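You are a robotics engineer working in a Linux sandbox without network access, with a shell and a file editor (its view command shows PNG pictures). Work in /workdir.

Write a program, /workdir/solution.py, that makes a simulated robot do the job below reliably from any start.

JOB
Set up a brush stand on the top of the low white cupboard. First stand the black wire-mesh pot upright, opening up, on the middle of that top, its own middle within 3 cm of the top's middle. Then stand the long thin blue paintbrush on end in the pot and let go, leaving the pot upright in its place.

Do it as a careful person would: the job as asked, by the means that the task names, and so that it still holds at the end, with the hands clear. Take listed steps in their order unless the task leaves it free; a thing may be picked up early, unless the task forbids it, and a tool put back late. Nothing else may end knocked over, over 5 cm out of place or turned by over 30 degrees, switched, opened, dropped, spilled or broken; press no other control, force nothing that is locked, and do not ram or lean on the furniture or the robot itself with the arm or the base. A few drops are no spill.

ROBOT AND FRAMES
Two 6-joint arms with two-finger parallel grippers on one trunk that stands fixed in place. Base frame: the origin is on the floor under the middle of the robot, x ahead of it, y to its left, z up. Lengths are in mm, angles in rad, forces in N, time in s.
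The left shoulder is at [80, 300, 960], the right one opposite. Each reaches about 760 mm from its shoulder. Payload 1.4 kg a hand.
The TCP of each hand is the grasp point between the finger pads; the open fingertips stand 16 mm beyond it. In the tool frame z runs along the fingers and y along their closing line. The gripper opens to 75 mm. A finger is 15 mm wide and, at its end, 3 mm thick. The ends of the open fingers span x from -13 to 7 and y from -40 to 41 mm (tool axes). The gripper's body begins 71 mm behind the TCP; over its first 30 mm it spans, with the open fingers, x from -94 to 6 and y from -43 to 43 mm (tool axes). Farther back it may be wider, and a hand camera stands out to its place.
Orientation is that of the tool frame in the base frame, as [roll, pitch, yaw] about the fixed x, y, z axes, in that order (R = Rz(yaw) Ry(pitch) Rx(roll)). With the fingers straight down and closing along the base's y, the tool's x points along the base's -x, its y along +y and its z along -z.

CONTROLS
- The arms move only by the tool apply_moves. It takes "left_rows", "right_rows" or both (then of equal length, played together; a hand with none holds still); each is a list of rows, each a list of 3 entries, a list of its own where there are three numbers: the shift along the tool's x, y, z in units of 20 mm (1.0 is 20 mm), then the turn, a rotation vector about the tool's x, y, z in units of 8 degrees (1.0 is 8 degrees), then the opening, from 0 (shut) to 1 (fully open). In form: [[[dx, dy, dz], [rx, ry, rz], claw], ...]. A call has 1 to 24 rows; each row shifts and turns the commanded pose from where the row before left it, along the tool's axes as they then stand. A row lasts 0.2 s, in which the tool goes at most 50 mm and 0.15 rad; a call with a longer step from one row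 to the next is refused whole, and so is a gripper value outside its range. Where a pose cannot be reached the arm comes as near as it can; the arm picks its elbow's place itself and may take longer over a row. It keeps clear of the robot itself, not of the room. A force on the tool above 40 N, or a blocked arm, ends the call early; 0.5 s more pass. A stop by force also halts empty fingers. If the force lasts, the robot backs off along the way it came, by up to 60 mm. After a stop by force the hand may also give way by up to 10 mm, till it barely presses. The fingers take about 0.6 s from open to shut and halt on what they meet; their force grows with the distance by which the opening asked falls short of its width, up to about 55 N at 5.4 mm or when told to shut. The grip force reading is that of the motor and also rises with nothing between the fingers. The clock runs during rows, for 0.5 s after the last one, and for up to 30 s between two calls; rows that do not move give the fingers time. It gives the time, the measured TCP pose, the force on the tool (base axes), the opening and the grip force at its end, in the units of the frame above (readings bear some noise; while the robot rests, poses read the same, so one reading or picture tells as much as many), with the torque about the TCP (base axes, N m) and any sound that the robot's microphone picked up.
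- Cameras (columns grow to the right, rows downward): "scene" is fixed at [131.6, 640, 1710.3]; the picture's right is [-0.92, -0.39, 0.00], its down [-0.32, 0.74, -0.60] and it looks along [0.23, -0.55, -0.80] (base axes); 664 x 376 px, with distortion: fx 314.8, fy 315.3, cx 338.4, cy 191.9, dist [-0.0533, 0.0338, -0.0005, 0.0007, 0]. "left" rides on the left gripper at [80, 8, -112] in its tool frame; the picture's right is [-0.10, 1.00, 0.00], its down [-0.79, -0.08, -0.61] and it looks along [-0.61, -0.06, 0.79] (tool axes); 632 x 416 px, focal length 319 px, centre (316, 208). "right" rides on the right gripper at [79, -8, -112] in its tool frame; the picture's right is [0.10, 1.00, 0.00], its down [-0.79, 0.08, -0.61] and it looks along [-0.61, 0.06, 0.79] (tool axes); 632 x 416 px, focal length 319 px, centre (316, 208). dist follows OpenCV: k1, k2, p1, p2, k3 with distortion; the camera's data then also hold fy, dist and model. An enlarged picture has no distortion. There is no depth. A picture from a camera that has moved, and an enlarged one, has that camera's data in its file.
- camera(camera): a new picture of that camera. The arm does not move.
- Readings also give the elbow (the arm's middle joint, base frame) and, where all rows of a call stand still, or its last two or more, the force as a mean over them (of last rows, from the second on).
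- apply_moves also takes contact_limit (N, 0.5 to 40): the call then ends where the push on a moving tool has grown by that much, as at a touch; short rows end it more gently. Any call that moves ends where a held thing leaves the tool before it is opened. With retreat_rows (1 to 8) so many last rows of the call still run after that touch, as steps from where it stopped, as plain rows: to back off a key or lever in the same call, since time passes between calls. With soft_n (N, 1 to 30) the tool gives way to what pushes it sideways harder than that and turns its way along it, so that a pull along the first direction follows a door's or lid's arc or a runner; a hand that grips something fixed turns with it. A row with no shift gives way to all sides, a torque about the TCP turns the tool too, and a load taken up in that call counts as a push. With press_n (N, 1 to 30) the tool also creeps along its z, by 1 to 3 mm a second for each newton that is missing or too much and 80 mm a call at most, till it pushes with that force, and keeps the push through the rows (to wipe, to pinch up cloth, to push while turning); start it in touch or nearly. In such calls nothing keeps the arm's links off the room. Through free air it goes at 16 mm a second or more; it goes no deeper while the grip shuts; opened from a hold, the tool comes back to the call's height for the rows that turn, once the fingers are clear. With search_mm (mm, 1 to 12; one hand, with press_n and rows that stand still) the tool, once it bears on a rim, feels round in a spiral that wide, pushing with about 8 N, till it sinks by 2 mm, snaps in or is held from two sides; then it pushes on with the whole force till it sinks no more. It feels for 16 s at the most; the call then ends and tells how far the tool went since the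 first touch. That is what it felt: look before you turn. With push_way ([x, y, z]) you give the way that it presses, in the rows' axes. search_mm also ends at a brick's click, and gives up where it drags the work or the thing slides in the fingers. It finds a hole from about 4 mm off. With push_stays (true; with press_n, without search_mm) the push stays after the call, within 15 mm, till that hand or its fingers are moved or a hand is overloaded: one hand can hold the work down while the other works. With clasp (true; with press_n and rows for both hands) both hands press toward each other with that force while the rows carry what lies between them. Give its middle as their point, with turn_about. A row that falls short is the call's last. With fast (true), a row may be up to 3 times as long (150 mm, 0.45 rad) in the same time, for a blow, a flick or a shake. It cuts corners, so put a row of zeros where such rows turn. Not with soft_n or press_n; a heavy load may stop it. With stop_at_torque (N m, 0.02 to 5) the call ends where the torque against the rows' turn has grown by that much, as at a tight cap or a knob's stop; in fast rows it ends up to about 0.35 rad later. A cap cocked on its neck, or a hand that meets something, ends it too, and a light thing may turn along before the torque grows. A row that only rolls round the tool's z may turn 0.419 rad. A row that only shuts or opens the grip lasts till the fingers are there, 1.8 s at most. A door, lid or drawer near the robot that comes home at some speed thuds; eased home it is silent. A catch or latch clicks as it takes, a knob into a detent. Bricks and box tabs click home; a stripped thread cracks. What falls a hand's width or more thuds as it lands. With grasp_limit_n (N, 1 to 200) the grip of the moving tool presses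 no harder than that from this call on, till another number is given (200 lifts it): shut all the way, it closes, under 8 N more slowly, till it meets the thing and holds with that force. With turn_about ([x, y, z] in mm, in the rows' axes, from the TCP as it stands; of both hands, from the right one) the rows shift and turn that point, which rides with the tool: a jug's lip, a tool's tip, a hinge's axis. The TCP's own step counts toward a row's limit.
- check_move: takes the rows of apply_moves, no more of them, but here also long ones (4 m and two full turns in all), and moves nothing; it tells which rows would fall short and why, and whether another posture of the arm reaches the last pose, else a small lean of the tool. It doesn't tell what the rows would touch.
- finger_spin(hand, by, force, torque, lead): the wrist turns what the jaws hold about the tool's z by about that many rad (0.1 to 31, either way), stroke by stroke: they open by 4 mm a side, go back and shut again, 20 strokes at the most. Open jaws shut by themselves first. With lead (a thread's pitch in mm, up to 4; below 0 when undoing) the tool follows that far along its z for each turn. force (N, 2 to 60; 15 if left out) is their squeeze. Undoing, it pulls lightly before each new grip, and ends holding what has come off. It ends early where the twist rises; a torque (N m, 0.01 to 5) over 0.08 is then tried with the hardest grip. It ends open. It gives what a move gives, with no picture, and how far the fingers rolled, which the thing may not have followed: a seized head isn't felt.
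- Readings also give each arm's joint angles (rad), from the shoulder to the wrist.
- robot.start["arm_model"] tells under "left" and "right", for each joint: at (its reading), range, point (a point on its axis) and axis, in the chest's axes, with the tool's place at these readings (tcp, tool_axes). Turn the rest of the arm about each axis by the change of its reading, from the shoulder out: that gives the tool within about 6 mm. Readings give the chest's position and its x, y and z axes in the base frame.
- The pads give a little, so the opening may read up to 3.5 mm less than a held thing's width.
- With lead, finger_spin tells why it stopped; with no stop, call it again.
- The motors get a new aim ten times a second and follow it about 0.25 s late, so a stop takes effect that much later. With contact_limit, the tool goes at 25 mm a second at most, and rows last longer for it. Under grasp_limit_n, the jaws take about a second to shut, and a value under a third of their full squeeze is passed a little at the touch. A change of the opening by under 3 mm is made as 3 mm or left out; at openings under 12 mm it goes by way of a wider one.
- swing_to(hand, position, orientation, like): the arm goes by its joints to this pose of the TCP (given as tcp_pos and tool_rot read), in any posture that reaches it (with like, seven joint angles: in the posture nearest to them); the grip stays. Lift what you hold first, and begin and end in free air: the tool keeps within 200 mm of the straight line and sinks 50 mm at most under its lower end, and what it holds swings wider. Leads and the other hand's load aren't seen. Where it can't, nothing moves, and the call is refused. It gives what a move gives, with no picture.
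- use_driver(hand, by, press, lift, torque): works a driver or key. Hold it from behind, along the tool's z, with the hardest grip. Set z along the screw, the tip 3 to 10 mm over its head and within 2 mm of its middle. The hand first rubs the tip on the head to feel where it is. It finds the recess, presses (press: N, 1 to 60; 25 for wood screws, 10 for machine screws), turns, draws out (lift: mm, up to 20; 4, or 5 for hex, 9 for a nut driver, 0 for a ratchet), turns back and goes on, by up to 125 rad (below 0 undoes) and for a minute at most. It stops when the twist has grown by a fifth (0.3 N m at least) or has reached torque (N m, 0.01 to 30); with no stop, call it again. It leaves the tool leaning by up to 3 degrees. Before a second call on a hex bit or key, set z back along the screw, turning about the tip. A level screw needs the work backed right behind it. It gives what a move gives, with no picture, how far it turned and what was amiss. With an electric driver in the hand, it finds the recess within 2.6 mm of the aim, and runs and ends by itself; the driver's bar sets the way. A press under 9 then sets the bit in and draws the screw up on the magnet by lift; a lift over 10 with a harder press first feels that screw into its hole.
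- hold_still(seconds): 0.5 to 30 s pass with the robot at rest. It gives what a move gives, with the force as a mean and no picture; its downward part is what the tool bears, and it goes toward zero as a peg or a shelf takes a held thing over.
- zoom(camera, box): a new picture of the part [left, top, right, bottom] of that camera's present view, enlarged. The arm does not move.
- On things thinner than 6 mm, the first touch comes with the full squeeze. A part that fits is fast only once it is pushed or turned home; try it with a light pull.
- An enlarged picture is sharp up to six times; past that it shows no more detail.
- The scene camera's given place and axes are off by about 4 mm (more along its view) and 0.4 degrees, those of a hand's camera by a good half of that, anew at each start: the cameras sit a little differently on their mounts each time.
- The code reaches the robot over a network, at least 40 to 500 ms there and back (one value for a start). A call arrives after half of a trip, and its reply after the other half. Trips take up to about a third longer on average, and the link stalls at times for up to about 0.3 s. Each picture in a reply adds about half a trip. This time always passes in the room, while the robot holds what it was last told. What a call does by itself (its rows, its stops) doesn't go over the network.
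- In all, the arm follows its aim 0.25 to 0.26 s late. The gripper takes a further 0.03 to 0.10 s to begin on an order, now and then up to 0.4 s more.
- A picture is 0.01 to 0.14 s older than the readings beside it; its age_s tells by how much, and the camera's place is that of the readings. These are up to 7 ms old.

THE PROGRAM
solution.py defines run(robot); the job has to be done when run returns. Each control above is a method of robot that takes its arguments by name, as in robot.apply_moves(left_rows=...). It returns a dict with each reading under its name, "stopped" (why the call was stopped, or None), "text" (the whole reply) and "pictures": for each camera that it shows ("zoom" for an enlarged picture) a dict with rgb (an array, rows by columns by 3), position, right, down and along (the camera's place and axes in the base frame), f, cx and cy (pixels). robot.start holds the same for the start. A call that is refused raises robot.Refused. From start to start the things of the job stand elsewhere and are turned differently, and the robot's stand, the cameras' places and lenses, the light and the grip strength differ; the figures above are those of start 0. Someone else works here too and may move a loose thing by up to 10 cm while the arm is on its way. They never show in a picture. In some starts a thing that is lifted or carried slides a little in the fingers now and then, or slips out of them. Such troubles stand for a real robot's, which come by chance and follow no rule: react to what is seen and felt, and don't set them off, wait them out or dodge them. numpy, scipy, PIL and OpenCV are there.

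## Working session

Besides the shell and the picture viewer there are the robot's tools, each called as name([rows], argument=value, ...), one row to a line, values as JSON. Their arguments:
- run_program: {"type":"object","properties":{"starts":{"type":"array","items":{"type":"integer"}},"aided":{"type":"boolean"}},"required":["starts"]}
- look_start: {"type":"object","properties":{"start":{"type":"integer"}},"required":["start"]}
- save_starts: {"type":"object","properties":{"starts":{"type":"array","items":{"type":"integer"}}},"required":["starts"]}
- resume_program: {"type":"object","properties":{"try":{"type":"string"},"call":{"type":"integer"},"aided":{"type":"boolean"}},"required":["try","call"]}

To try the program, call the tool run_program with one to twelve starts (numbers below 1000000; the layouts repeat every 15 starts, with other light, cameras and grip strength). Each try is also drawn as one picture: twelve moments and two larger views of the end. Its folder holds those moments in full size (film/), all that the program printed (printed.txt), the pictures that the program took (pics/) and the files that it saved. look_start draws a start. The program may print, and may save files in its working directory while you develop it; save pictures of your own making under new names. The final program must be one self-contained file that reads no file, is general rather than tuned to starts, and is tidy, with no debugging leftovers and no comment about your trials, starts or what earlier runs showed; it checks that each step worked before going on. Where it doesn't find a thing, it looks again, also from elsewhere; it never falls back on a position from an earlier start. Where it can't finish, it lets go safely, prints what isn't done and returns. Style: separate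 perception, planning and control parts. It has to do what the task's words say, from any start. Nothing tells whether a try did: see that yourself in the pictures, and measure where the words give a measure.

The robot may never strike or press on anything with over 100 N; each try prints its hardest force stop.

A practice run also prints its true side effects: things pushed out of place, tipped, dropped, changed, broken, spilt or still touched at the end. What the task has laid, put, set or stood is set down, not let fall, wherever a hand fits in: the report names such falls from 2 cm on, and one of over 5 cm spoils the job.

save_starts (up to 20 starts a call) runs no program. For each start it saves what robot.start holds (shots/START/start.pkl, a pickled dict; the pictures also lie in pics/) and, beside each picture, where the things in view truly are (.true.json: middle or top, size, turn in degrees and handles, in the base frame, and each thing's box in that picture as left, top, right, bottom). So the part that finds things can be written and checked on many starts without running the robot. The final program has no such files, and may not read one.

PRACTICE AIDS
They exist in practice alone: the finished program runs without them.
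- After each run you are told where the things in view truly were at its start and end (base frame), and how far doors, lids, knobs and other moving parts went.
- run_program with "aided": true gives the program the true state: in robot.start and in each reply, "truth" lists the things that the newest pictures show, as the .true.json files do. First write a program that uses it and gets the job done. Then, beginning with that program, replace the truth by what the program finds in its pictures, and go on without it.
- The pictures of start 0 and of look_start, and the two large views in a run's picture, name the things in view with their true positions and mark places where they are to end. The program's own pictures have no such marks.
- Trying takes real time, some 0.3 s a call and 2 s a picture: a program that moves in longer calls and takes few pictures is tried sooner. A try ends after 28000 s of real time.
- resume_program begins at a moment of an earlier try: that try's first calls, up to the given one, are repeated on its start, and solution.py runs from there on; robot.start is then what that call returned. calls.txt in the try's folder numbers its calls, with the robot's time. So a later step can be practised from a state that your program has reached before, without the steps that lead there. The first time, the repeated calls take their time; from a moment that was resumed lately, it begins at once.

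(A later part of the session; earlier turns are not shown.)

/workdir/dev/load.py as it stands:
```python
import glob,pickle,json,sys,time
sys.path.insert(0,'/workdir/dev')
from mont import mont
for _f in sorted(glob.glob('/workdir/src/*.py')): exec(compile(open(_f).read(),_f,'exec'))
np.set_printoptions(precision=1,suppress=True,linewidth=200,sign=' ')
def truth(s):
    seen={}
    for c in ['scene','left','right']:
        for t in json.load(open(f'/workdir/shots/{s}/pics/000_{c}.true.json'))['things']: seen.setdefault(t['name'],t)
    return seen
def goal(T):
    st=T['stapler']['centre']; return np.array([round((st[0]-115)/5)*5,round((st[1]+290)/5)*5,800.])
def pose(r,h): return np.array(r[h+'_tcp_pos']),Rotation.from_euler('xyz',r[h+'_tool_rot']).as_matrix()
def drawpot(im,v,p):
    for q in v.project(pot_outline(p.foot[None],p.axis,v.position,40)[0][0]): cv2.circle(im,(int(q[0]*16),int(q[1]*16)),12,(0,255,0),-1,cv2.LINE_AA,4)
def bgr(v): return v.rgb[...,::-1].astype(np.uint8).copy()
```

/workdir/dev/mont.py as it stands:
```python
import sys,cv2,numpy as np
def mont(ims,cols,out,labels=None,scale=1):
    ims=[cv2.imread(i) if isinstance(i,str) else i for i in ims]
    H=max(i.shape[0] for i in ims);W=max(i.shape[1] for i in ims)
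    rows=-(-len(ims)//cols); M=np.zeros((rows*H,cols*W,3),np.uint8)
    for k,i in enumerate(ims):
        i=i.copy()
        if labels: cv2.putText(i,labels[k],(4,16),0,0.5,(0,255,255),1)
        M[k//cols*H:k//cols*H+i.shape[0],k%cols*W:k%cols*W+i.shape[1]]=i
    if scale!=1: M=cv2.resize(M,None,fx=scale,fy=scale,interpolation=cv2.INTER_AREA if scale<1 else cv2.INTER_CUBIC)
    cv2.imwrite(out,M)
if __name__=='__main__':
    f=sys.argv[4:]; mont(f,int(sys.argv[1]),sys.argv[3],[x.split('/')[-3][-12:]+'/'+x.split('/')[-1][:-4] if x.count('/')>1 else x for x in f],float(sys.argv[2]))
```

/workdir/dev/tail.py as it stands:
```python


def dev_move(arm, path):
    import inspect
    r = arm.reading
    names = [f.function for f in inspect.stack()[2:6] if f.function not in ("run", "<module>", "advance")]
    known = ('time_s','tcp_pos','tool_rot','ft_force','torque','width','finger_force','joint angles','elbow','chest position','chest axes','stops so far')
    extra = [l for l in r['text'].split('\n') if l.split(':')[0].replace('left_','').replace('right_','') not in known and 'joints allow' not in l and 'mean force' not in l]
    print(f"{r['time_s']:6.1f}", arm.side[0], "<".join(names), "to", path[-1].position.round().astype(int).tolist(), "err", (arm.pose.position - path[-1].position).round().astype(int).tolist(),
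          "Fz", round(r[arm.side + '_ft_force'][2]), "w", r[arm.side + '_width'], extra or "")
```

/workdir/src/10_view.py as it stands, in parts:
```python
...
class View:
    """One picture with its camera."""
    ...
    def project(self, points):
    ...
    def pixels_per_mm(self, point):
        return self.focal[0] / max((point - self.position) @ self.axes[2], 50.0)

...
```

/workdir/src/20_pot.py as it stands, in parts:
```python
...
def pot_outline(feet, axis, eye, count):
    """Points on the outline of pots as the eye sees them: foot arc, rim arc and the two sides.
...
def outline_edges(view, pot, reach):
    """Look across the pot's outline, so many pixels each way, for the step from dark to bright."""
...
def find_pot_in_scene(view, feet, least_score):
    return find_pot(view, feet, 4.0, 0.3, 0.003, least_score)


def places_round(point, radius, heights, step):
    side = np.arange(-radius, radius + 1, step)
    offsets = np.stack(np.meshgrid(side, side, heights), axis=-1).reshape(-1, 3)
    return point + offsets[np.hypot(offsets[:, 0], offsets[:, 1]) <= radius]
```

```bash
cd /workdir; for s in 0 2 6; do ls runs/006_start$s/pics/*.png | xargs -n1 basename | tr '\n' ' ' | cut -c1-600; echo; done; grep -n -v " [lr] [a-z_]*<\| [lr] [a-z_]* to" runs/006_start0/printed.txt | head -40; grep -n -v " [lr] [a-z_]*<" runs/006_start2/printed.txt | head -50; cat runs/006_start0/pics/$(ls runs/006_start0/pics | grep zoom.json | head -1)
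```

```text
000_left.png 000_right.png 000_scene.png 008_scene.png 009_scene.png 011_right.png 012_zoom.png 013_zoom.png 016_right.png 038_right.png 039_zoom.png 042_zoom.png 046_right.png 066_left.png 070_left.png 075_left.png 080_right.png 081_left.png 085_zoom.png 088_zoom.png 090_right.png 094_left.png 098_zoom.png 100_zoom.png 103_right.png 107_left.png 110_zoom.png 113_zoom.png 115_right.png 119_left.png 123_zoom.png 125_zoom.png 127_right.png 131_left.png 134_zoom.png 137_zoom.png 139_right.png 143_left.png 146_zoom.png 149_zoom.png 151_right.png 154_left.png 158_zoom.png 160_zoom.png 162_right.png

000_left.png 000_right.png 000_scene.png 008_scene.png 009_scene.png 011_right.png 012_zoom.png 013_zoom.png 017_right.png 041_right.png 042_zoom.png 045_zoom.png 050_right.png 052_right.png 083_zoom.png 088_right.png 092_right.png 113_left.png 120_left.png 126_right.png 130_left.png 133_zoom.png 137_right.png 161_right.png 165_left.png 168_zoom.png 

000_left.png 000_right.png 000_scene.png 008_scene.png 009_scene.png 011_right.png 012_zoom.png 014_zoom.png 017_right.png 042_right.png 043_zoom.png 046_zoom.png 050_right.png 053_right.png 074_left.png 095_right.png 096_zoom.png 099_zoom.png 103_right.png 106_right.png 126_left.png 146_right.png 147_zoom.png 150_zoom.png 153_right.png 155_right.png 173_left.png 193_right.png 194_zoom.png 196_zoom.png 200_right.png 203_right.png 218_left.png 236_right.png 237_zoom.png 239_zoom.png 243_right.png 246_right.png 262_left.png 280_right.png 281_zoom.png 283_zoom.png 288_right.png 291_right.png 306_

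6:   top [518. 106. 800.] 0.0 220
7:   pot [ 552.  -101.6  800. ] [-0.1 -0. ] [0.88, 0.88, 0.27]
9:   pot [ 548.3 -107.9  803.8] [ 0.8 -0.6] [0.95, 0.96, 0.96]
10:   pot [550.5 -98.9 800.4] [-0.  -0.2] [0.93, 0.93, 0.18]
11:The pot is 207 mm from the middle of the top.
12:   brush [491.7 -29.8 804.5] [ 1.  0. -0.] 0.984 [153  21] depth 0.0
14:   pot [ 548.1 -107.   803.9] [ 0.1 -1.2] [0.66, 0.61, 0.93]
32:   pot [523.8 100.4 806.4] [ 0.5 -1.8] [0.98, 0.98, 0.99]
33:   pot [525.8 105.9 800.5] [ 0.2 -0.3] [0.97, 0.31, 0.97]
34:The pot is 8 mm from the middle of the top.
36:   brush [492.6 -29.8 804.5] [ 1.  0. -0.] 0.982 [150  20] depth 0.0
37:   grasp Grasp(distance=128.0, tilt=np.float64(0.2617993877991494), sense=1) True
40:   brush [493.  -34.2 804.5] [ 1.   -0.01  0.  ] 0.989 [98 25] depth 0.0
57:   pot [526.1 112.3 803.8] [ 0. -1.] [0.8, 0.8, 0.8]
58:   brush [ 554.   112.4 1032.7] [0.12 0.1  0.99] 0.934 [128  24] depth -16.9
59:   held [137.7 -16.6 -12.7] [-0.98  0.01  0.21]
62:   pot [525.6 112.4 804. ] [ 0.2 -1. ] [0.8, 0.8, 0.8]
63:   brush [ 544.1  118.9 1050. ] [0.12 0.11 0.99] 0.936 [138  25] depth -6.1
64:   held [139.5 -20.5 -11.2] [-0.98  0.02  0.21]
68:   pot [560.3  85.2 832.8] [-2.7 -0.1] [0.42, 0.28, 0.42]
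72:   pot [524.9  98.2 806.4] [ 1.  -1.4] [0.97, 0.97, 0.96]
73:   pot [524.2 130.9 816.7] [ -2.3 -10.1] [0.56, 0.56, 0.56]
74:   inside [[32.6, 40.9], [-5.9, -18.8]]
77:   pot [525.8 106.  800.5] [ 0.2 -0.4] [0.96, 0.96, 0.96]
78:The pot is 8 mm from the middle of the top.
80:   brush [577.3  72.9 804.5] [ 1.   -0.02  0.  ] 0.913 [108  25] depth 0.0
81:Setback: the brush lies out of the hand's reach.
83:   pot [523.6  99.5 806. ] [ 0.7 -1.3] [0.97, 0.97, 0.97]
86:   pot [527.5 128.5 813.3] [-2.4 -9.4] [0.58, 0.58, 0.6]
87:   inside [[31.3, 39.8], [-6.3, -19.0]]
90:   pot [525.8 106.  800.5] [ 0.2 -0.4] [0.96, 0.96, 0.96]
91:The pot is 8 mm from the middle of the top.
93:   brush [576.7  73.  804.5] [ 1.   -0.02  0.  ] 0.915 [107  26] depth 0.0
94:Setback: the brush lies out of the hand's reach.
96:   pot [524.2  99.5 805.8] [ 0.5 -1.3] [0.97, 0.97, 0.96]
99:   pot [525.7 130.5 815. ] [ -1.7 -10.4] [0.56, 0.56, 0.62]
100:   inside [[31.1, 39.4], [-7.2, -19.7]]
103:   pot [525.8 106.  800.5] [ 0.2 -0.4] [0.96, 0.96, 0.34]
104:The pot is 8 mm from the middle of the top.
106:   brush [577.2  72.9 804.5] [ 1.   -0.02  0.  ] 0.915 [107  25] depth 0.0
6:   top [564. 102. 800.] 0.0 186
7:   pot [ 505.8 -172.3  800.1] [ 0.  -0.1] [0.95, 0.95, 0.42]
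9:   pot [ 494.2 -180.4  780.6] [4.4 2.9] [0.92, 0.87, 0.89]
10:   pot [ 503.5 -169.3  800.3] [ 0.2 -0.6] [0.66, 0.7, 0.68]
11:The pot is 278 mm from the middle of the top.
12:   brush [486.6 -29.2 804.5] [-1. -0. -0.] 0.984 [150  23] depth 0.0
15:   pot [ 500.2 -179.9  785.8] [3.6 2.3] [0.73, 0.97, 0.51]
34:   pot [559.7  84.1 783.9] [2.1 3.2] [0.98, 0.98, 0.97]
35:   pot [559.6 105.1 800.3] [ 0.4 -0.6] [0.66, 0.56, 0.64]
36:The pot is 8 mm from the middle of the top.
38:   brush [486.5 -29.3 804.5] [-1. -0. -0.] 0.982 [149  23] depth 0.0
39:   grasp Grasp(distance=120.0, tilt=np.float64(0.17453292519943295), sense=-1) False
43:   brush [489.4 -38.7 804.5] [-1.   -0.02 -0.  ] 0.964 [147   0] depth 0.0
45:   brush [490.7 -39.7 804.5] [-1.   -0.01 -0.  ] 0.967 [148   0] depth 0.0
70:   brush [ 444.2 -135.1  804.5] [ 0.36 -0.93  0.  ] 0.986 [155  18] depth 0.0
71:   grasp Grasp(distance=140.0, tilt=np.float64(0.0), sense=1) True
75:   brush [ 437.6 -134.6  804.5] [ 0.39 -0.92  0.  ] 0.996 [90 27] depth 0.0
79:   brush [ 437.6 -134.4  804.5] [ 0.39 -0.92  0.  ] 0.996 [93 26] depth 0.0
96:   pot [559.  105.4 804.1] [-0.1 -0.5] [0.8, 0.8, 0.8]
97:   brush [ 559.   108.7 1043.9] [0.06 0.05 1.  ] 0.97 [141  26] depth 2.0
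98:   held [146.    2.2   6.8] [-1.    0.01 -0.09]
104:   pot [561.2 107.8 803.3] [ 1.1 -1.2] [0.7, 0.68, 0.68]
109:   pot [542.6  71.7 784.8] [2.1 3.2] [0.98, 0.98, 0.98]
112:   pot [541.8  91.9 804.4] [ 0.2 -0.7] [0.76, 0.74, 0.76]
113:   inside [[27.8, 21.3], [-19.0, -9.5]]
116:   pot [541.9  91.2 800.3] [ 0.3 -0.7] [0.62, 0.66, 0.64]
117:The pot is 23 mm from the middle of the top.
120:   pot [548.4  72.7 789.7] [2.3 3.3] [0.82, 0.98, 0.43]
142:   pot [553.3  87.2 784.2] [2.4 3.4] [0.97, 0.97, 0.97]
145:   pot [552.9 108.1 804. ] [-0.1 -0.4] [0.72, 0.72, 0.72]
146:   inside [[33.3, 18.9], [-18.8, -4.1]]
149:   pot [553.1 107.7 800.3] [ 0.2 -0.6] [0.64, 0.59, 0.6]
150:The pot is 4 mm from the middle of the top.
152:Done: the pot stands on the middle of the top with the brush in it.
{"position": [131.6, 640.0, 1710.3], "right": [-0.9196, -0.3928, 0.0], "down": [-0.3151, 0.7379, -0.5968], "along": [0.2344, -0.5489, -0.8024], "f": 1687.4, "cx": 463.7, "cy": 435.0, "age_s": 0.121}
```

```bash
cd /workdir && python dev/mont.py 3 0.95 /tmp/a.png runs/006_start0/pics/{066,075,081}_left.png runs/006_start2/pics/{113,120}_left.png runs/006_start6/pics/074_left.png runs/006_start2/pics/{012,042,133}_zoom.png; sed -n 92,110p runs/006_start2/printed.txt
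```

```text
 133.1 r swing<travel<carry_brush<insert_brush to [502, 43, 1057] err [0, -1, 2] Fz -1 w 8.2 
 134.7 r go<insert_brush<stand_brush to [574, 98, 1057] err [-3, -1, 13] Fz -2 w 8.2 
 135.6 r settle<go<insert_brush<stand_brush to [574, 98, 1057] err [0, 1, 0] Fz 0 w 8.2 
 138.1 l swing<watch_pot<measure_held<insert_brush to [393, 176, 1150] err [-2, 1, -3] Fz -2 w 74.9 
   pot [559.  105.4 804.1] [-0.1 -0.5] [0.8, 0.8, 0.8]
   brush [ 559.   108.7 1043.9] [0.06 0.05 1.  ] 0.97 [141  26] depth 2.0
   held [146.    2.2   6.8] [-1.    0.01 -0.09]
 141.5 r go<insert_brush<stand_brush to [602, 116, 983] err [-3, 2, 1] Fz -4 w 8.2 
 144.0 r go<insert_brush<stand_brush to [604, 118, 916] err [1, 1, 6] Fz 1 w 8.2 
 144.9 r settle<go<insert_brush<stand_brush to [604, 118, 916] err [2, 1, 6] Fz 2 w 8.2 
 145.8 r settle<go<insert_brush<stand_brush to [604, 118, 916] err [3, 2, 5] Fz 1 w 8.2 
 146.6 r settle<go<insert_brush<stand_brush to [604, 118, 916] err [2, 2, 5] Fz 4 w 8.2 
   pot [561.2 107.8 803.3] [ 1.1 -1.2] [0.7, 0.68, 0.68]
 148.6 r grip<insert_brush<stand_brush to [606, 120, 921] err [-4, -3, -9] Fz 2 w 40.2 
 150.4 r go<insert_brush<stand_brush to [542, 70, 960] err [0, 0, -21] Fz 0 w 40.2 
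 151.6 r settle<go<insert_brush<stand_brush to [542, 70, 960] err [0, -2, -1] Fz 0 w 40.2 
 153.8 r swing<travel<look_at<locate_pot to [456, 5, 968] err [1, -1, -4] Fz -1 w 74.9 
   pot [542.6  71.7 784.8] [2.1 3.2] [0.98, 0.98, 0.98]
 158.0 l swing<fold_left<ready_left<watch_pot to [247, 231, 1050] err [1, 0, 2] Fz 3 w 74.9 
```

View /tmp/a.png

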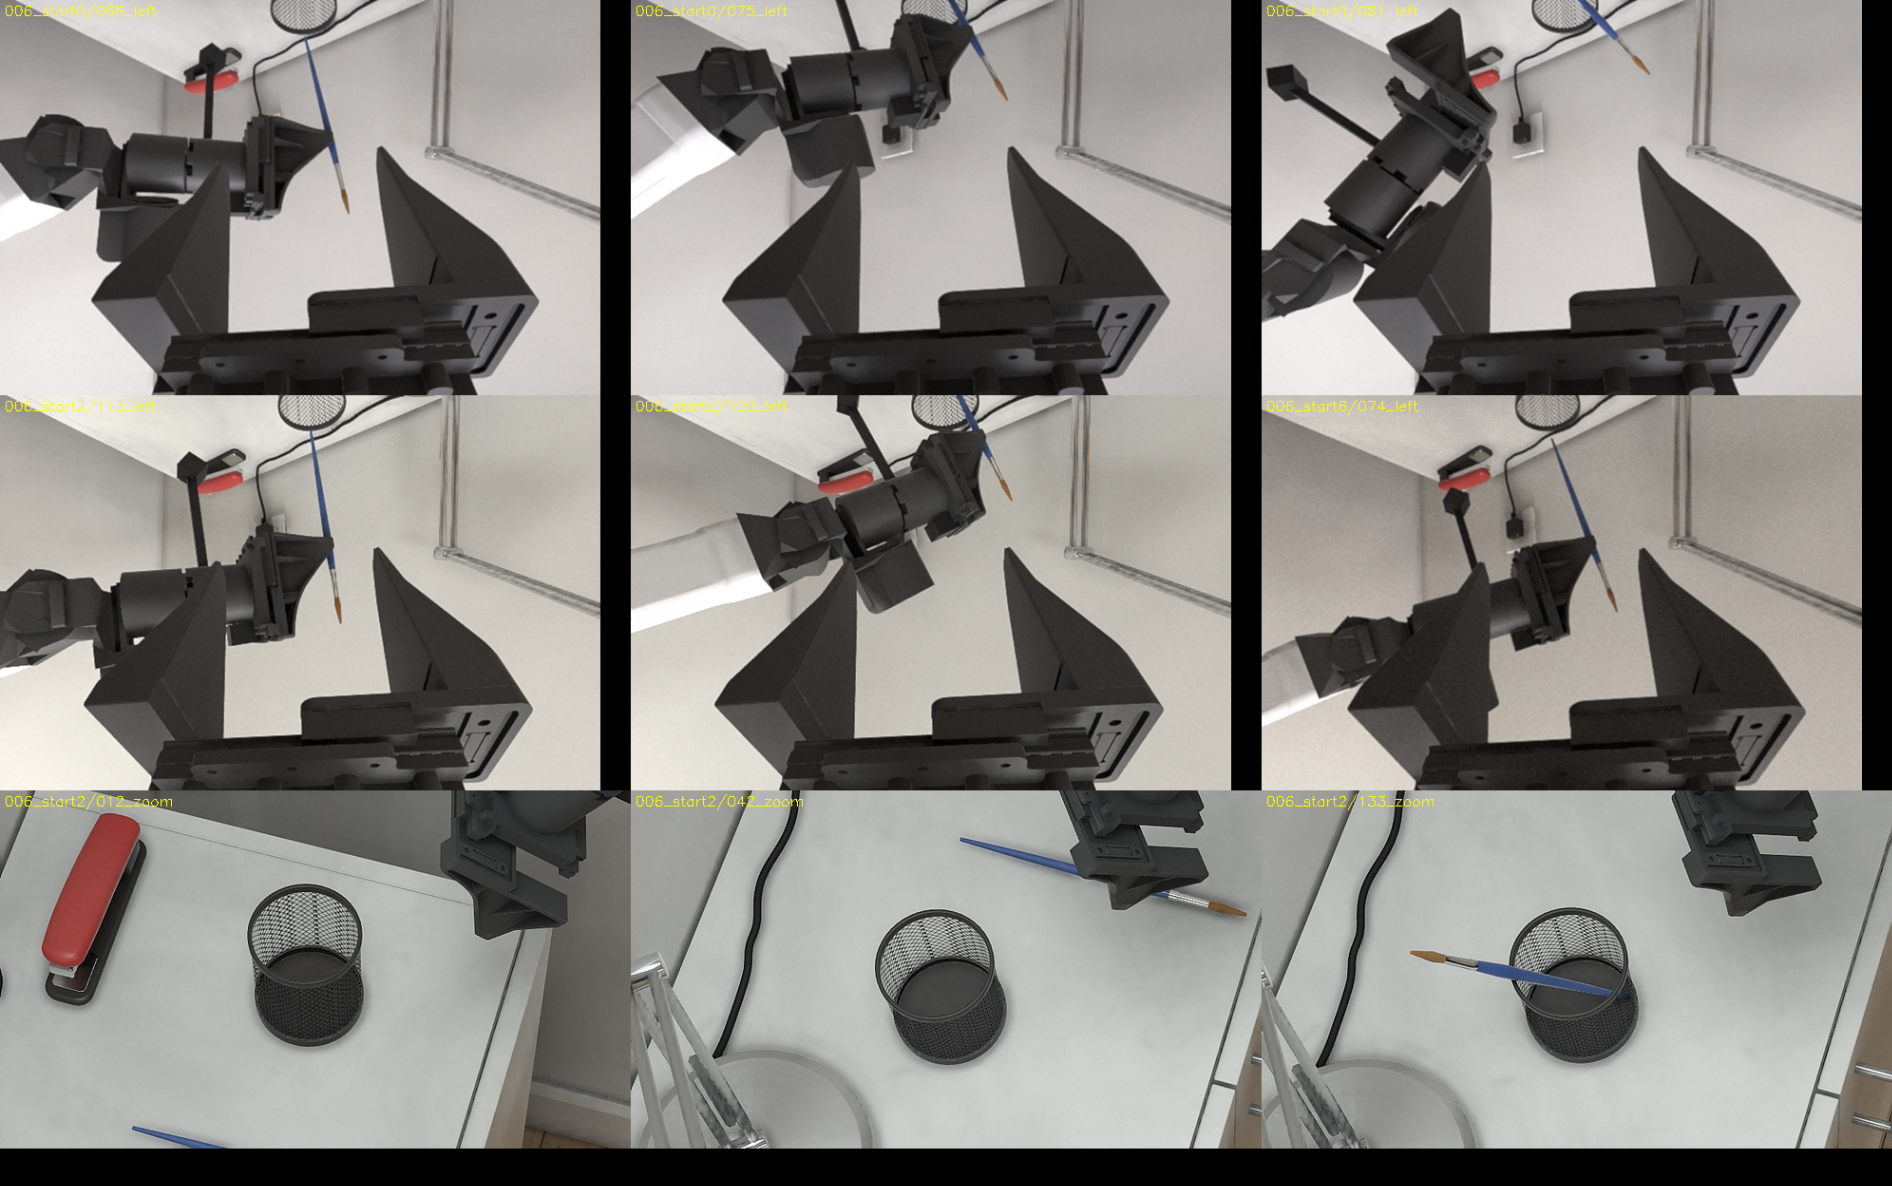

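```bash
cd /workdir && sed -n 116,126p runs/006_start2/calls.txt | cut -c1-200; cat src/*.py dev/tail.py > solution.py; cat >> solution.py <<'E'


def run(robot):
    import copy
    def tell(tag):
        r = robot.camera(camera="scene")
        print(tag, [(t['name'], t['centre'], t['tilt'], t.get('foot_top_z')) for t in r['truth'] if t['name'] in ('pen pot', 'fine brush')])
    tell("start")
    z = [[0, 0, 0], [0, 0, 0], 0.0]
    r = robot.apply_moves(right_rows=[z]); print(r['right_tcp_pos'], r['right_tool_rot'])
    r = robot.apply_moves(right_rows=[[[0, 0, 0], [0, 0, 0], 40 / 75]], grasp_limit_n=25); print(r['right_tcp_pos'], r['right_tool_rot']); tell("open")
    for i in range(6):
        r = robot.apply_moves(right_rows=[[[0, 0, -0.75], [0, 0, 0], 40 / 75]]); print(r['right_tcp_pos'], r['right_tool_rot'], r['right_ft_force']); tell("back")
E
```

```text
116 179.7 s apply_moves
117 180.7 s apply_moves
118 181.6 s apply_moves
119 182.7 s apply_moves
120 183.8 s apply_moves
121 185.1 s apply_moves
122 186.0 s apply_moves
123 186.9 s apply_moves
124 187.8 s apply_moves
125 188.6 s apply_moves
126 189.7 s apply_moves
```

resume_program(try="006_start2", call=119, aided=true)

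```text
start 2: the program ran to its end; ended at 192 s after 16 calls; force stops 0; side effects: pen pot tipped; pen pot was let fall 4 cm into its place; picture: runs/007_start2/film.png
truly, at the start (base frame, mm): pen pot middle [504.0, -170.0, 849.0], turned 142.0 degrees; craft cupboard top top [565.0, 100.0, 800.0], turned -90.0 degrees; fine brush middle [486.0, -30.0, 805.0], turned 179.0 degrees; desk lamp switch middle [601.0, 244.0, 822.0], slid to -0.0 (shut 0.0, open 2.0); desk lamp middle [590.0, 329.0, 1028.0], turned -140.0 degrees; stapler arm middle [680.0, -191.0, 841.0], turned to -0.0 degrees (shut 0.0, open 9.0); stapler middle [680.0, -190.0, 816.0], turned -90.0 degrees; desk lamp plug middle [758.0, -120.0, 950.0], turned -90.0 degrees; left craft cupboard door middle [354.0, 299.0, 441.0], turned to 0.0 degrees (shut 0.0, open 108.0); desk lamp cord middle [730.0, -10.0, 821.0]
truly, at the end (base frame, mm): pen pot middle [587.0, 161.0, 849.0], turned 149.0 degrees; fine brush middle [651.0, 222.0, 828.0], turned 37.0 degrees; desk lamp cord middle [730.0, -10.0, 821.0]; desk lamp plug middle [758.0, -120.0, 950.0], turned -90.0 degrees; desk lamp switch middle [601.0, 244.0, 822.0], slid to -0.0 (shut 0.0, open 2.0); desk lamp middle [590.0, 329.0, 1028.0], turned -140.0 degrees; stapler arm middle [680.0, -191.0, 841.0], turned to -0.0 degrees (shut 0.0, open 9.0); stapler middle [680.0, -190.0, 816.0], turned -90.0 degrees
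truly, parts that move: desk lamp switch slides from 0 (shut) to 2 (open) mm: -0 at the start, -0 to -0 on the way, -0 at the end; stapler arm turns from 0 (shut) to 9 (open) degrees: -0 at the start, -0 to -0 on the way, -0 at the end; left craft cupboard door turns from 0 (shut) to 108 (open) degrees: 0 at the start, 0 to 0 on the way, 0 at the end; right craft cupboard door turns from 0 (shut) to 108 (open) degrees: 0 at the start, 0 to 0 on the way, 0 at the end
start [('pen pot', [561.0, 105.0, 906.0], 5, [853.0, 959.0]), ('fine brush', [588.0, 114.0, 956.0], 72, [857.0, 1054.0])]
[591.3, 70.3, 933.3] [-3.137, 0.852, -2.471]
[591.3, 70.4, 933.1] [-3.14, 0.852, -2.473]
open [('pen pot', [587.0, 161.0, 849.0], 76, [786.0, 913.0]), ('fine brush', [651.0, 222.0, 828.0], 6, [815.0, 842.0])]
[580.6, 63.3, 922.2] [-3.138, 0.825, -2.473] [5.1, 3.2, -0.3]
back [('pen pot', [587.0, 161.0, 849.0], 76, [786.0, 913.0]), ('fine brush', [651.0, 222.0, 828.0], 6, [815.0, 842.0])]
[574.1, 58.8, 946.1] [-3.136, 0.854, -2.471] [8.4, 5.4, 2.1]
back [('pen pot', [587.0, 161.0, 849.0], 76, [786.0, 913.0]), ('fine brush', [651.0, 222.0, 828.0], 6, [815.0, 842.0])]
[565.0, 51.5, 952.6] [-3.138, 0.847, -2.473] [8.3, 4.5, 2.0]
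back [('pen pot', [587.0, 161.0, 849.0], 76, [786.0, 913.0]), ('fine brush', [651.0, 222.0, 828.0], 6, [815.0, 842.0])]
[557.8, 45.7, 964.5] [-3.136, 0.853, -2.473] [7.9, 4.8, 1.3]
back [('pen pot', [587.0, 161.0, 849.0], 76, [786.0, 913.0]), ('fine brush', [651.0, 222.0, 828.0], 6, [815.0, 842.0])]
[548.9, 39.8, 973.2] [-3.136, 0.855, -2.473] [10.3, 5.8, 1.0]
back [('pen pot', [587.0, 161.0, 849.0], 76, [786.0, 913.0]), ('fine brush', [651.0, 222.0, 828.0], 6, [815.0, 842.0])]
[540.0, 33.0, 985.3] [-3.137, 0.859, -2.473] [9.2, 5.7, 2.4]
back [('pen pot', [587.0, 161.0, 849.0], 76, [786.0, 913.0]), ('fine brush', [651.0, 222.0, 828.0], 6, [815.0, 842.0])]
```

```bash
cd /workdir && grep -n " 14[3-9]\.[0-9] s" runs/006_start2/calls.txt; cat dev/lag.py; python dev/lag.py runs/005_start2 2>&1 | head -70
```

```text
94:94 144.0 s apply_moves
95:95 144.9 s apply_moves
96:96 145.8 s apply_moves
97:97 146.6 s apply_moves
98:98 146.9 s camera
99:99 148.6 s apply_moves
import sys; sys.path.insert(0,'/workdir/dev')
from base import *
np.set_printoptions(precision=2,suppress=True,linewidth=200,sign=' ')
st,C=pickle.load(open(sys.argv[1]+'/calls.pkl','rb'))
K=Kin(st,'right')
def pose(r,h): return np.array(r[h+'_tcp_pos']),Rot.from_euler('xyz',r[h+'_tool_rot']).as_matrix()
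p,R=pose(st,'right'); q=np.array(st['right_joint angles'])
for h,rows,k,r in C:
    if h!='right': continue
    for d,w,c in rows:
        p=p+R@np.array(d)*20; R=R@rv(np.radians(np.array(w)*8))
    qm=np.array(r['right_joint angles']); qc,e=K.ik(p,R,qm); qm2,_=K.ik(*pose(r,'right'),qm)
    print(f"{r['time_s']:5.1f} dq",np.degrees(qm-q)[K.idx].round(1),'lag',np.degrees(qc-qm2)[K.idx],'dp',(p-pose(r,'right')[0]).round(1),'fk',(K.fk(qm)[0]-pose(r,'right')[0]).round(1)); q=qm
  7.5 dq [ -0.1 -14.8   1.1   3.5  -0.2   0. ] lag [-0.05 -0.49 -0.18  0.07 -0.23 -0.14] dp [ 0.5  0.3  3.4] fk [-0.2  0.2  0.1]
  9.4 dq [ 16.4 -12.6  14.3 -22.6  -0.5  -0.2] lag [ 0.34 -0.17  0.34 -0.5   0.31  0.44] dp [ 0.   1.6 -0.3] fk [-0.3 -0.1  0.4]
 11.3 dq [ -5.    8.6  13.5 -50.5  -3.8  -2.1] lag [-0.34  0.59  0.26 -0.38 -0.37 -0.28] dp [ 0.  -1.9 -5.2] fk [-0.1  0.2  0.7]
 12.2 dq [-0.8  0.5  0.5 -0.3 -0.7 -0.6] lag [-0.21  0.71 -0.09 -0.04 -0.44 -0.29] dp [ 0.4 -0.6 -4.7] fk [-0.1 -0.3  0.5]
 13.9 dq [  0.1   6.4   4.6 -10.7  -0.2   0. ] lag [-0.17  0.5   0.04 -0.04 -0.39 -0.28] dp [-0.6 -0.6 -4. ] fk [-0.1  0.2 -0.1]
 17.3 dq [-0.1  0.   0.   0.  -0.1 -0.2] lag [-0.12  0.4   0.14 -0.15 -0.24 -0.09] dp [-0.7 -0.5 -3.5] fk [-0.  -0.5  0.4]
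 18.9 dq [ 0.1 -2.6 -2.3  7.9  0.   0. ] lag [-0.15 -1.05 -0.6  -0.91 -0.19 -0.07] dp [  6.9   0.5  14.9] fk [-0.2  0.1  0.5]
 19.8 dq [ 0.  -1.4 -0.4 -0.7  0.   0. ] lag [-0.19 -1.03 -1.03 -0.9  -0.18 -0.04] dp [  8.4   0.4  18.1] fk [ 0.1  0.2  0.3]
 23.7 dq [ 23.9  36.3 -59.2  20.9   2.8   0.3] lag [ 0.15  0.11 -1.05 -0.48 -0.34  0.04] dp [ 2.5  5.   8.3] fk [-0.3 -0.2  0.4]
 24.6 dq [ 0.3  1.   0.2 -0.4 -0.7  0.5] lag [ 0.19  0.2  -0.32 -0.91 -0.45  0.61] dp [ 0.6  5.2  3.1] fk [-0.  -0.4  0.5]
 25.5 dq [ 0.1  0.1  0.5 -0.2  0.1  0.6] lag [ 0.12  0.19  0.05 -1.27 -0.63  0.63] dp [ 0.5  4.8  1.7] fk [ 0.2 -0.3  0.3]
 27.7 dq [ 0.1  1.8  3.5 -6.1 -0.3 -0.1] lag [ 0.06  0.52  0.14 -0.91 -0.39  0.73] dp [-0.3  2.7 -3.8] fk [-0.1  0.4  1. ]
 28.5 dq [-0.1  0.1  0.1 -0.2  0.1  0.1] lag [ 0.03  0.63  0.48 -0.46 -0.32  0.68] dp [-2.3  0.7 -9. ] fk [-0.2 -0.1  0. ]
 29.4 dq [ 0.   0.   0.1 -0.2  0.   0. ] lag [ 0.01  0.72  0.73  0.22 -0.21  0.69] dp [ -4.5  -1.5 -13.8] fk [-0.3 -0.2 -0.1]
 30.5 dq [ 0.   0.2  0.3  0.2  0.   0.1] lag [ 0.03  0.61  0.33  0.03 -0.18  0.62] dp [-2.6 -0.2 -9.1] fk [-0.   0.1  0.1]
 32.4 dq [ 0.  -1.6 -8.4 12.1 -0.1  0. ] lag [-0.07 -1.12 -0.49  0.35 -0.34  0.49] dp [  0.5   1.   14.8] fk [-0.   0.5  1. ]
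 34.1 dq [  3.5 -16.8   7.3  30.3   2.8   1.6] lag [ 0.11 -0.94 -0.07  0.15  0.26  0.57] dp [-0.9  0.2  8.3] fk [ 0.3 -0.2  0.2]
 37.2 dq [ -2.9  11.1 -19.8  38.    0.7  38.1] lag [-0.36  0.6  -0.35  0.04 -0.36  0.42] dp [ 2.  -0.4 -2.7] fk [-0.1 -0.4  0.2]
 39.8 dq [ -5.7  16.8  -7.4 -12.9  -0.6  -4.6] lag [-0.31 -0.22  1.05 -0.65 -0.23 -0.38] dp [ 0.1 -2.6 -2.7] fk [-0.5 -0.2 -0.4]
 41.3 dq [ -0.2   7.  -25.7  19.6   0.1  -0.1] lag [-0.19 -3.92  4.07 -1.47 -0.35 -0.3 ] dp [  3.1   0.7  17.3] fk [-0.3 -0.2  0. ]
 43.6 dq [ -2.  -21.7  30.9  -7.5   0.   -8.5] lag [-0.17  3.38 -9.14  7.34 -0.06 -0.43] dp [-1.6 -2.4 13.5] fk [-0.  -0.   0.4]
 45.9 dq [ -3.6  10.    1.6 -18.5   0.1  -3.7] lag [-0.05  1.09 -3.14  2.58 -0.21 -0.31] dp [ 0.3  0.   4.7] fk [ 0.1 -0.   1. ]
 47.2 dq [ 0.1  0.4  2.  -3.4  0.  -0.1] lag [-0.01  0.98 -3.92  3.49 -0.29  0.02] dp [ 0.   0.9  9.1] fk [ 0.  -0.2  0.6]
 48.1 dq [ 0.1  0.3 -0.9  1.1  0.   0. ] lag [-0.06  0.88 -4.3   3.48 -0.41  0.31] dp [  1.6   1.6  11.8] fk [-0.   0.2 -0.1]
 49.7 dq [-0.1  0.3  4.9 -6.3 -0.1  0.5] lag [-0.04  0.7  -2.7   2.67 -0.38  0.1 ] dp [-0.5  0.7  5.9] fk [ 0.1 -0.6 -0.2]
 50.5 dq [ 0.   0.1  1.  -1.3  0.   0. ] lag [ 0.01  0.85 -2.65  2.67 -0.32  0.18] dp [-1.   0.9  4.3] fk [ 0.1 -0.3  0.1]
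 51.4 dq [ 0.1  0.2  0.9 -1.3  0.   0.1] lag [-0.13  0.84 -2.33  2.47 -0.4   0.05] dp [-1.  -0.4  2.9] fk [ 0.3 -0.3  0.4]
 52.3 dq [ 0.   0.4  0.8 -1.1  0.   0. ] lag [-0.11  0.76 -2.12  2.35 -0.39  0.06] dp [-1.2 -0.3  2.7] fk [-0.1 -0.3  0.4]
 53.2 dq [ 0.   0.   0.  -0.1  0.   0. ] lag [-0.09  1.12 -1.23  1.09 -0.39  0.09] dp [-1.3 -0.2 -4.2] fk [ 0.3  0.1  0.5]
 55.3 dq [-0.1  0.1  0.3 -0.8  0.2 -0.2] lag [ 0.01  0.95 -1.31  1.73 -0.63  0.23] dp [-3.7  0.6 -2.5] fk [ 0.2 -0.2  0.2]
 57.2 dq [-0.1  0.4 -8.5 10.8  0.   0. ] lag [-0.02 -0.32 -4.85  3.91 -0.62  0.13] dp [  3.6   3.4  24.7] fk [ 0.2 -0.4  0. ]
 61.3 dq [-2.7  1.3 -5.1 15.8  0.  78.7] lag [-0.2   1.96 -5.8   4.38 -0.36  0.26] dp [ 2.  -0.1  9.3] fk [-0.2  0.3 -0.5]
 63.4 dq [-0.1  4.7  0.4 -4.3 -0.1  0.4] lag [-0.21  1.66 -3.96  3.75 -0.01  0.08] dp [-1.2 -2.4  3. ] fk [-0.2  0.4 -0. ]
 64.3 dq [-0.1  0.5  0.1  0.   0.2  0. ] lag [-0.17  1.47 -3.29  3.67  0.09 -0.04] dp [-3.3 -3.2  1.6] fk [-0.5  0.1  0. ]
 65.4 dq [ 0.   0.1 -0.1 -0.5  0.2  0. ] lag [-0.15  1.19 -2.95  3.88 -0.02 -0.02] dp [-5.1 -3.4  2.5] fk [-0.1  0.   0.4]
 66.7 dq [ -0.1   3.9 -18.5  18.    0.    0.1] lag [-0.12 -6.43  0.18 -1.02 -0.02  0.11] dp [  7.3   1.6  54.9] fk [ 0.2 -0.7  0.3]
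 72.8 dq [   3.7  -17.3   18.4  -14.2    1.  -126.3] lag [  0.18  12.32 -35.9   13.23   0.05  -0.85] dp [  4.4   2.8  52.8] fk [-0.3  0.   0.2]
 75.3 dq [  1.5  -6.4   6.8  -5.2   0.5 -47.6] lag [  0.09  12.56 -36.11  18.47  -0.04  -0.84] dp [  4.8   3.1  52.7] fk [ 0.3 -0.4  0.6]
 78.0 dq [  8.3  16.6 -12.5   0.5  -0.4   6.8] lag [ -0.03  10.82 -31.27  18.05  -0.29  -0.14] dp [  2.3   2.2  43.1] fk [-0.5  0.3  0.1]
 78.9 dq [ 0.   0.2  1.  -1.   0.   0.9] lag [ -0.2   10.69 -30.58  18.84  -0.61  -0.38] dp [  2.2   1.2  40.6] fk [ 0.1 -0.2  0.6]
 79.8 dq [-0.2 -0.1  0.4 -0.1 -0.5  0. ] lag [ -0.17  11.36 -31.34  19.21  -0.41  -0.61] dp [  2.2   0.8  38.3] fk [-0.3 -0.8 -0.4]
 81.6 dq [ 0.1  1.5  5.2 -5.7  0.1 -0.3] lag [ -0.16   5.02 -19.26  15.03  -0.32  -0.42] dp [  3.1   1.2  41. ] fk [ 0.4  0.5  0.8]
 82.4 dq [ 0.  -0.1  1.1 -1.5  0.   0. ] lag [ -0.18   4.09 -16.53  13.82  -0.25  -0.36] dp [ 1.6 -0.2 37. ] fk [ 0.3  0.   0.2]
 83.3 dq [ 0.   0.2  0.3 -0.5  0.   0. ] lag [ -0.15   3.21 -14.03  12.19  -0.32  -0.44] dp [  1.2   0.   33.6] fk [ 0.3  0.5  0.6]
 84.2 dq [ 0.  -0.1  0.3 -0.1  0.   0.1] lag [ -0.15   2.82 -11.71  10.24  -0.32  -0.44] dp [  1.3   0.1  26.7] fk [-0.4 -0.   0.1]
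 86.3 dq [ 0.  -0.2  1.  -0.9  0.   0. ] lag [ -0.22   3.1  -12.76  11.15  -0.33  -0.51] dp [ 1.9 -0.2 28.9] fk [-0.1 -0.5 -0.5]
 88.2 dq [  0.    2.3 -12.6  11.7   0.    0. ] lag [ -0.16   9.39 -31.12  16.34  -0.22  -0.54] dp [  3.6   1.2  54.8] fk [ 0.1  0.2  0.3]
 91.4 dq [ -0.7 -52.3  56.2 -21.1   0.3  33.6] lag [ -0.32   2.71 -14.8   12.56   0.24   0.19] dp [  5.2   0.   49.3] fk [-0.  -0.1 -0.1]
100.9 dq [  5.8   2.7  11.9 -72.9  -0.3  31.9] lag [ -0.04  -0.01 -10.23  11.19  -0.6    0.45] dp [  3.8   5.3  40.6] fk [-0.1 -0.5  0.1]
102.4 dq [  0.7  20.4 -25.4   5.8  -0.6   0.6] lag [ -0.17   1.7  -13.12  12.1   -0.59   0.38] dp [  6.7   5.7  42.6] fk [ 0.1 -0.  -0.5]
103.3 dq [-0.1  0.5 -1.5  0.6  0.1 -0.1] lag [ -0.32   1.94 -13.28  12.18  -0.66   0.35] dp [  7.5   4.3  41. ] fk [-0.1 -0.1 -1. ]
105.9 dq [ 0.   5.5  0.  -0.4 -0.2  0.1] lag [ -0.42   0.32 -10.26  10.77  -0.71   0.21] dp [  6.9   2.3  38.9] fk [-0.2  0.4  0.2]
108.4 dq [ 0.   6.7 -3.6  3.8  0.  -0.1] lag [-0.52 -0.46 -9.42 10.77 -0.66  0.18] dp [  7.1   0.6  40.7] fk [-0.3  0.1 -0.3]
109.9 dq [-0.1  0.   0.   0.1  0.   0. ] lag [-0.37 -0.46 -9.45 10.8  -0.68  0.17] dp [  6.    2.   40.8] fk [-0.7  0.4 -0.4]
112.1 dq [ -0.1 -19.1  26.9  -6.7  -0.2  -0.1] lag [-0.4  -2.94 -7.93 10.57 -0.53  0.18] dp [  5.1   1.   52.4] fk [-0.2  0.3 -0.1]
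114.4 dq [ -1.7   1.4 -28.7  61.2  -0.6  -1.1] lag [ -0.44   5.1  -18.73  14.66  -0.77  -0.41] dp [  6.3   2.3  44.5] fk [-0.2 -0.1  0.3]
```

resume_program(try="006_start2", call=98, aided=true)

```text
start 2: the program ran to its end; ended at 156 s after 16 calls; force stops 0; side effects: none; picture: runs/008_start2/film.png
truly, at the start (base frame, mm): pen pot middle [504.0, -170.0, 849.0], turned 142.0 degrees; craft cupboard top top [565.0, 100.0, 800.0], turned -90.0 degrees; fine brush middle [486.0, -30.0, 805.0], turned 179.0 degrees; desk lamp switch middle [601.0, 244.0, 822.0], slid to -0.0 (shut 0.0, open 2.0); desk lamp middle [590.0, 329.0, 1028.0], turned -140.0 degrees; stapler arm middle [680.0, -191.0, 841.0], turned to -0.0 degrees (shut 0.0, open 9.0); stapler middle [680.0, -190.0, 816.0], turned -90.0 degrees; desk lamp plug middle [758.0, -120.0, 950.0], turned -90.0 degrees; left craft cupboard door middle [354.0, 299.0, 441.0], turned to 0.0 degrees (shut 0.0, open 108.0); desk lamp cord middle [730.0, -10.0, 821.0]
truly, at the end (base frame, mm): pen pot middle [556.0, 99.0, 849.0], turned 169.0 degrees; craft cupboard top top [565.0, 100.0, 800.0], turned -90.0 degrees; fine brush middle [580.0, 116.0, 897.0], turned 34.0 degrees; desk lamp switch middle [601.0, 244.0, 822.0], slid to -0.0 (shut 0.0, open 2.0); desk lamp middle [590.0, 329.0, 1028.0], turned -140.0 degrees; desk lamp cord middle [730.0, -10.0, 821.0]; desk lamp plug middle [758.0, -120.0, 950.0], turned -90.0 degrees; stapler arm middle [680.0, -191.0, 841.0], turned to -0.0 degrees (shut 0.0, open 9.0); stapler middle [680.0, -190.0, 816.0], turned -90.0 degrees
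truly, parts that move: desk lamp switch slides from 0 (shut) to 2 (open) mm: -0 at the start, -0 to -0 on the way, -0 at the end; stapler arm turns from 0 (shut) to 9 (open) degrees: -0 at the start, -0 to -0 on the way, -0 at the end; left craft cupboard door turns from 0 (shut) to 108 (open) degrees: 0 at the start, 0 to 0 on the way, 0 at the end; right craft cupboard door turns from 0 (shut) to 108 (open) degrees: 0 at the start, 0 to 0 on the way, 0 at the end
start [('pen pot', [564.0, 105.0, 849.0], 0, [800.0, 898.0]), ('fine brush', [592.0, 125.0, 905.0], 69, [803.0, 1008.0])]
[606.0, 120.1, 921.0] [3.14, 1.042, -2.484]
[602.9, 117.4, 912.2] [3.14, 1.016, -2.484]
open [('pen pot', [564.0, 105.0, 849.0], 0, [800.0, 898.0]), ('fine brush', [588.0, 122.0, 897.0], 63, [802.0, 992.0])]
[592.7, 109.7, 901.6] [-3.142, 0.993, -2.482] [9.1, 6.5, -0.7]
back [('pen pot', [560.0, 102.0, 849.0], 0, [800.0, 898.0]), ('fine brush', [584.0, 119.0, 897.0], 63, [802.0, 992.0])]
[581.5, 100.5, 905.5] [3.142, 0.976, -2.482] [8.3, 6.5, 0.1]
back [('pen pot', [556.0, 99.0, 849.0], 0, [800.0, 898.0]), ('fine brush', [580.0, 116.0, 897.0], 63, [802.0, 992.0])]
[569.9, 90.7, 911.8] [-3.141, 0.961, -2.482] [8.2, 5.8, 0.7]
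back [('pen pot', [556.0, 99.0, 849.0], 0, [800.0, 898.0]), ('fine brush', [580.0, 116.0, 897.0], 63, [802.0, 992.0])]
[560.0, 83.7, 921.1] [-3.141, 0.961, -2.482] [9.4, 8.2, 0.2]
back [('pen pot', [556.0, 99.0, 849.0], 0, [800.0, 898.0]), ('fine brush', [580.0, 116.0, 897.0], 63, [802.0, 992.0])]
[551.0, 76.6, 930.4] [-3.14, 0.962, -2.48] [8.3, 5.1, 0.1]
back [('pen pot', [556.0, 99.0, 849.0], 0, [800.0, 898.0]), ('fine brush', [580.0, 116.0, 897.0], 63, [802.0, 992.0])]
[540.8, 68.0, 938.6] [-3.14, 0.96, -2.48] [10.6, 7.5, 0.7]
back [('pen pot', [556.0, 99.0, 849.0], 0, [800.0, 898.0]), ('fine brush', [580.0, 116.0, 897.0], 63, [802.0, 992.0])]
```

```bash
cd /workdir && for r in runs/004_start9 runs/005_start{0,2,6,7,8}; do echo $r; python dev/lag.py $r | head -11 | sed 's/.*lag \[\([^]]*\)\].*/\1/' | python -c "
import sys,numpy as np
a=np.loadtxt(sys.stdin); print('  half range',((a.max(0)-a.min(0))/2).round(2),'mid',((a.max(0)+a.min(0))/2).round(2))"; done; cat > /tmp/t4.py <<'E'
exec(open('/workdir/dev/load.py').read())
ims=[]
for f in ('006_start2/pics/012_zoom','006_start2/pics/042_zoom','006_start0/pics/039_zoom'):
    d=json.load(open(f'runs/{f}.json')); d['rgb']=cv2.imread(f'runs/{f}.png')[...,::-1]; v=View(d)
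    c={'012':[504,-170,800],'042':[560,105,800],'039':[525,105,800]}[f[-8:-5]]
    p=find_pot_in_scene(v,places_round(np.array(c,float),40,[0.],4.),0)
    q=v.project(p.middle).astype(int); im=cv2.resize(bgr(v),None,fx=3,fy=3,interpolation=cv2.INTER_CUBIC)
    e,n,seen,found=outline_edges(v,p,2*v.pixels_per_mm(p.middle))
    for a in v.project(pot_outline(p.foot[None],p.axis,v.position,40)[0][0]): cv2.circle(im,(int(a[0]*3+1),int(a[1]*3+1)),1,(0,255,0),-1)
    for a,fo in zip(e,found): cv2.circle(im,(int(a[0]*3+1),int(a[1]*3+1)),1,(0,0,255) if fo else (255,0,0),-1)
    ims.append(im[max(0,q[1]*3-290):q[1]*3+290,q[0]*3-240:q[0]*3+240])
mont(ims,3,'/tmp/a.png')
E
python /tmp/t4.py
```

```text
runs/004_start9
runs/005_start0
  half range [0.23 1.19 0.76 1.06 0.38 0.44] mid [ 0.09 -0.22 -0.39 -0.58 -0.3   0.14]
runs/005_start2
  half range [0.34 0.88 0.7  0.67 0.47 0.46] mid [ 0.   -0.17 -0.36 -0.6  -0.16  0.17]
runs/005_start6
  half range [0.3  0.74 1.16 1.2  0.47 0.38] mid [ 0.05 -0.15 -0.27 -0.56 -0.08  0.09]
runs/005_start7
  half range [0.08 1.02 0.85 1.1  0.45 0.36] mid [ 0.   -0.18 -0.33 -0.78 -0.38  0.07]
runs/005_start8
  half range [0.29 1.08 1.1  0.65 0.28 0.47] mid [-0.   -0.42 -0.36 -0.5  -0.04  0.03]
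   pot [ 503.5 -169.3  800.3] [ 0.2 -0.6] [0.65, 0.7, 0.66]
   pot [ 559.6  105.1  800.3] [ 0.3 -0.6] [0.63, 0.22, 0.64]
   pot [ 525.8  106.   800.5] [ 0.3 -0.3] [0.97, 0.31, 0.97]Traceback (most recent call last):
  File "/workdir/dev/lag.py", line 4, in <module>
    st,C=pickle.load(open(sys.argv[1]+'/calls.pkl','rb'))
                     ~~~~^^^^^^^^^^^^^^^^^^^^^^^^^^^^^^^
FileNotFoundError: [Errno 2] No such file or directory: 'runs/004_start9/calls.pkl'
<string>:3: UserWarning: loadtxt: input contained no data: "<_io.TextIOWrapper name='<stdin>' mode='r' encoding='utf-8'>"
Traceback (most recent call last):
  File "<string>", line 3, in <module>
    a=np.loadtxt(sys.stdin); print('  half range',((a.max(0)-a.min(0))/2).round(2),'mid',((a.max(0)+a.min(0))/2).round(2))
                                                    ~~~~~^^^
ValueError: zero-size array to reduction operation maximum which has no identity
```

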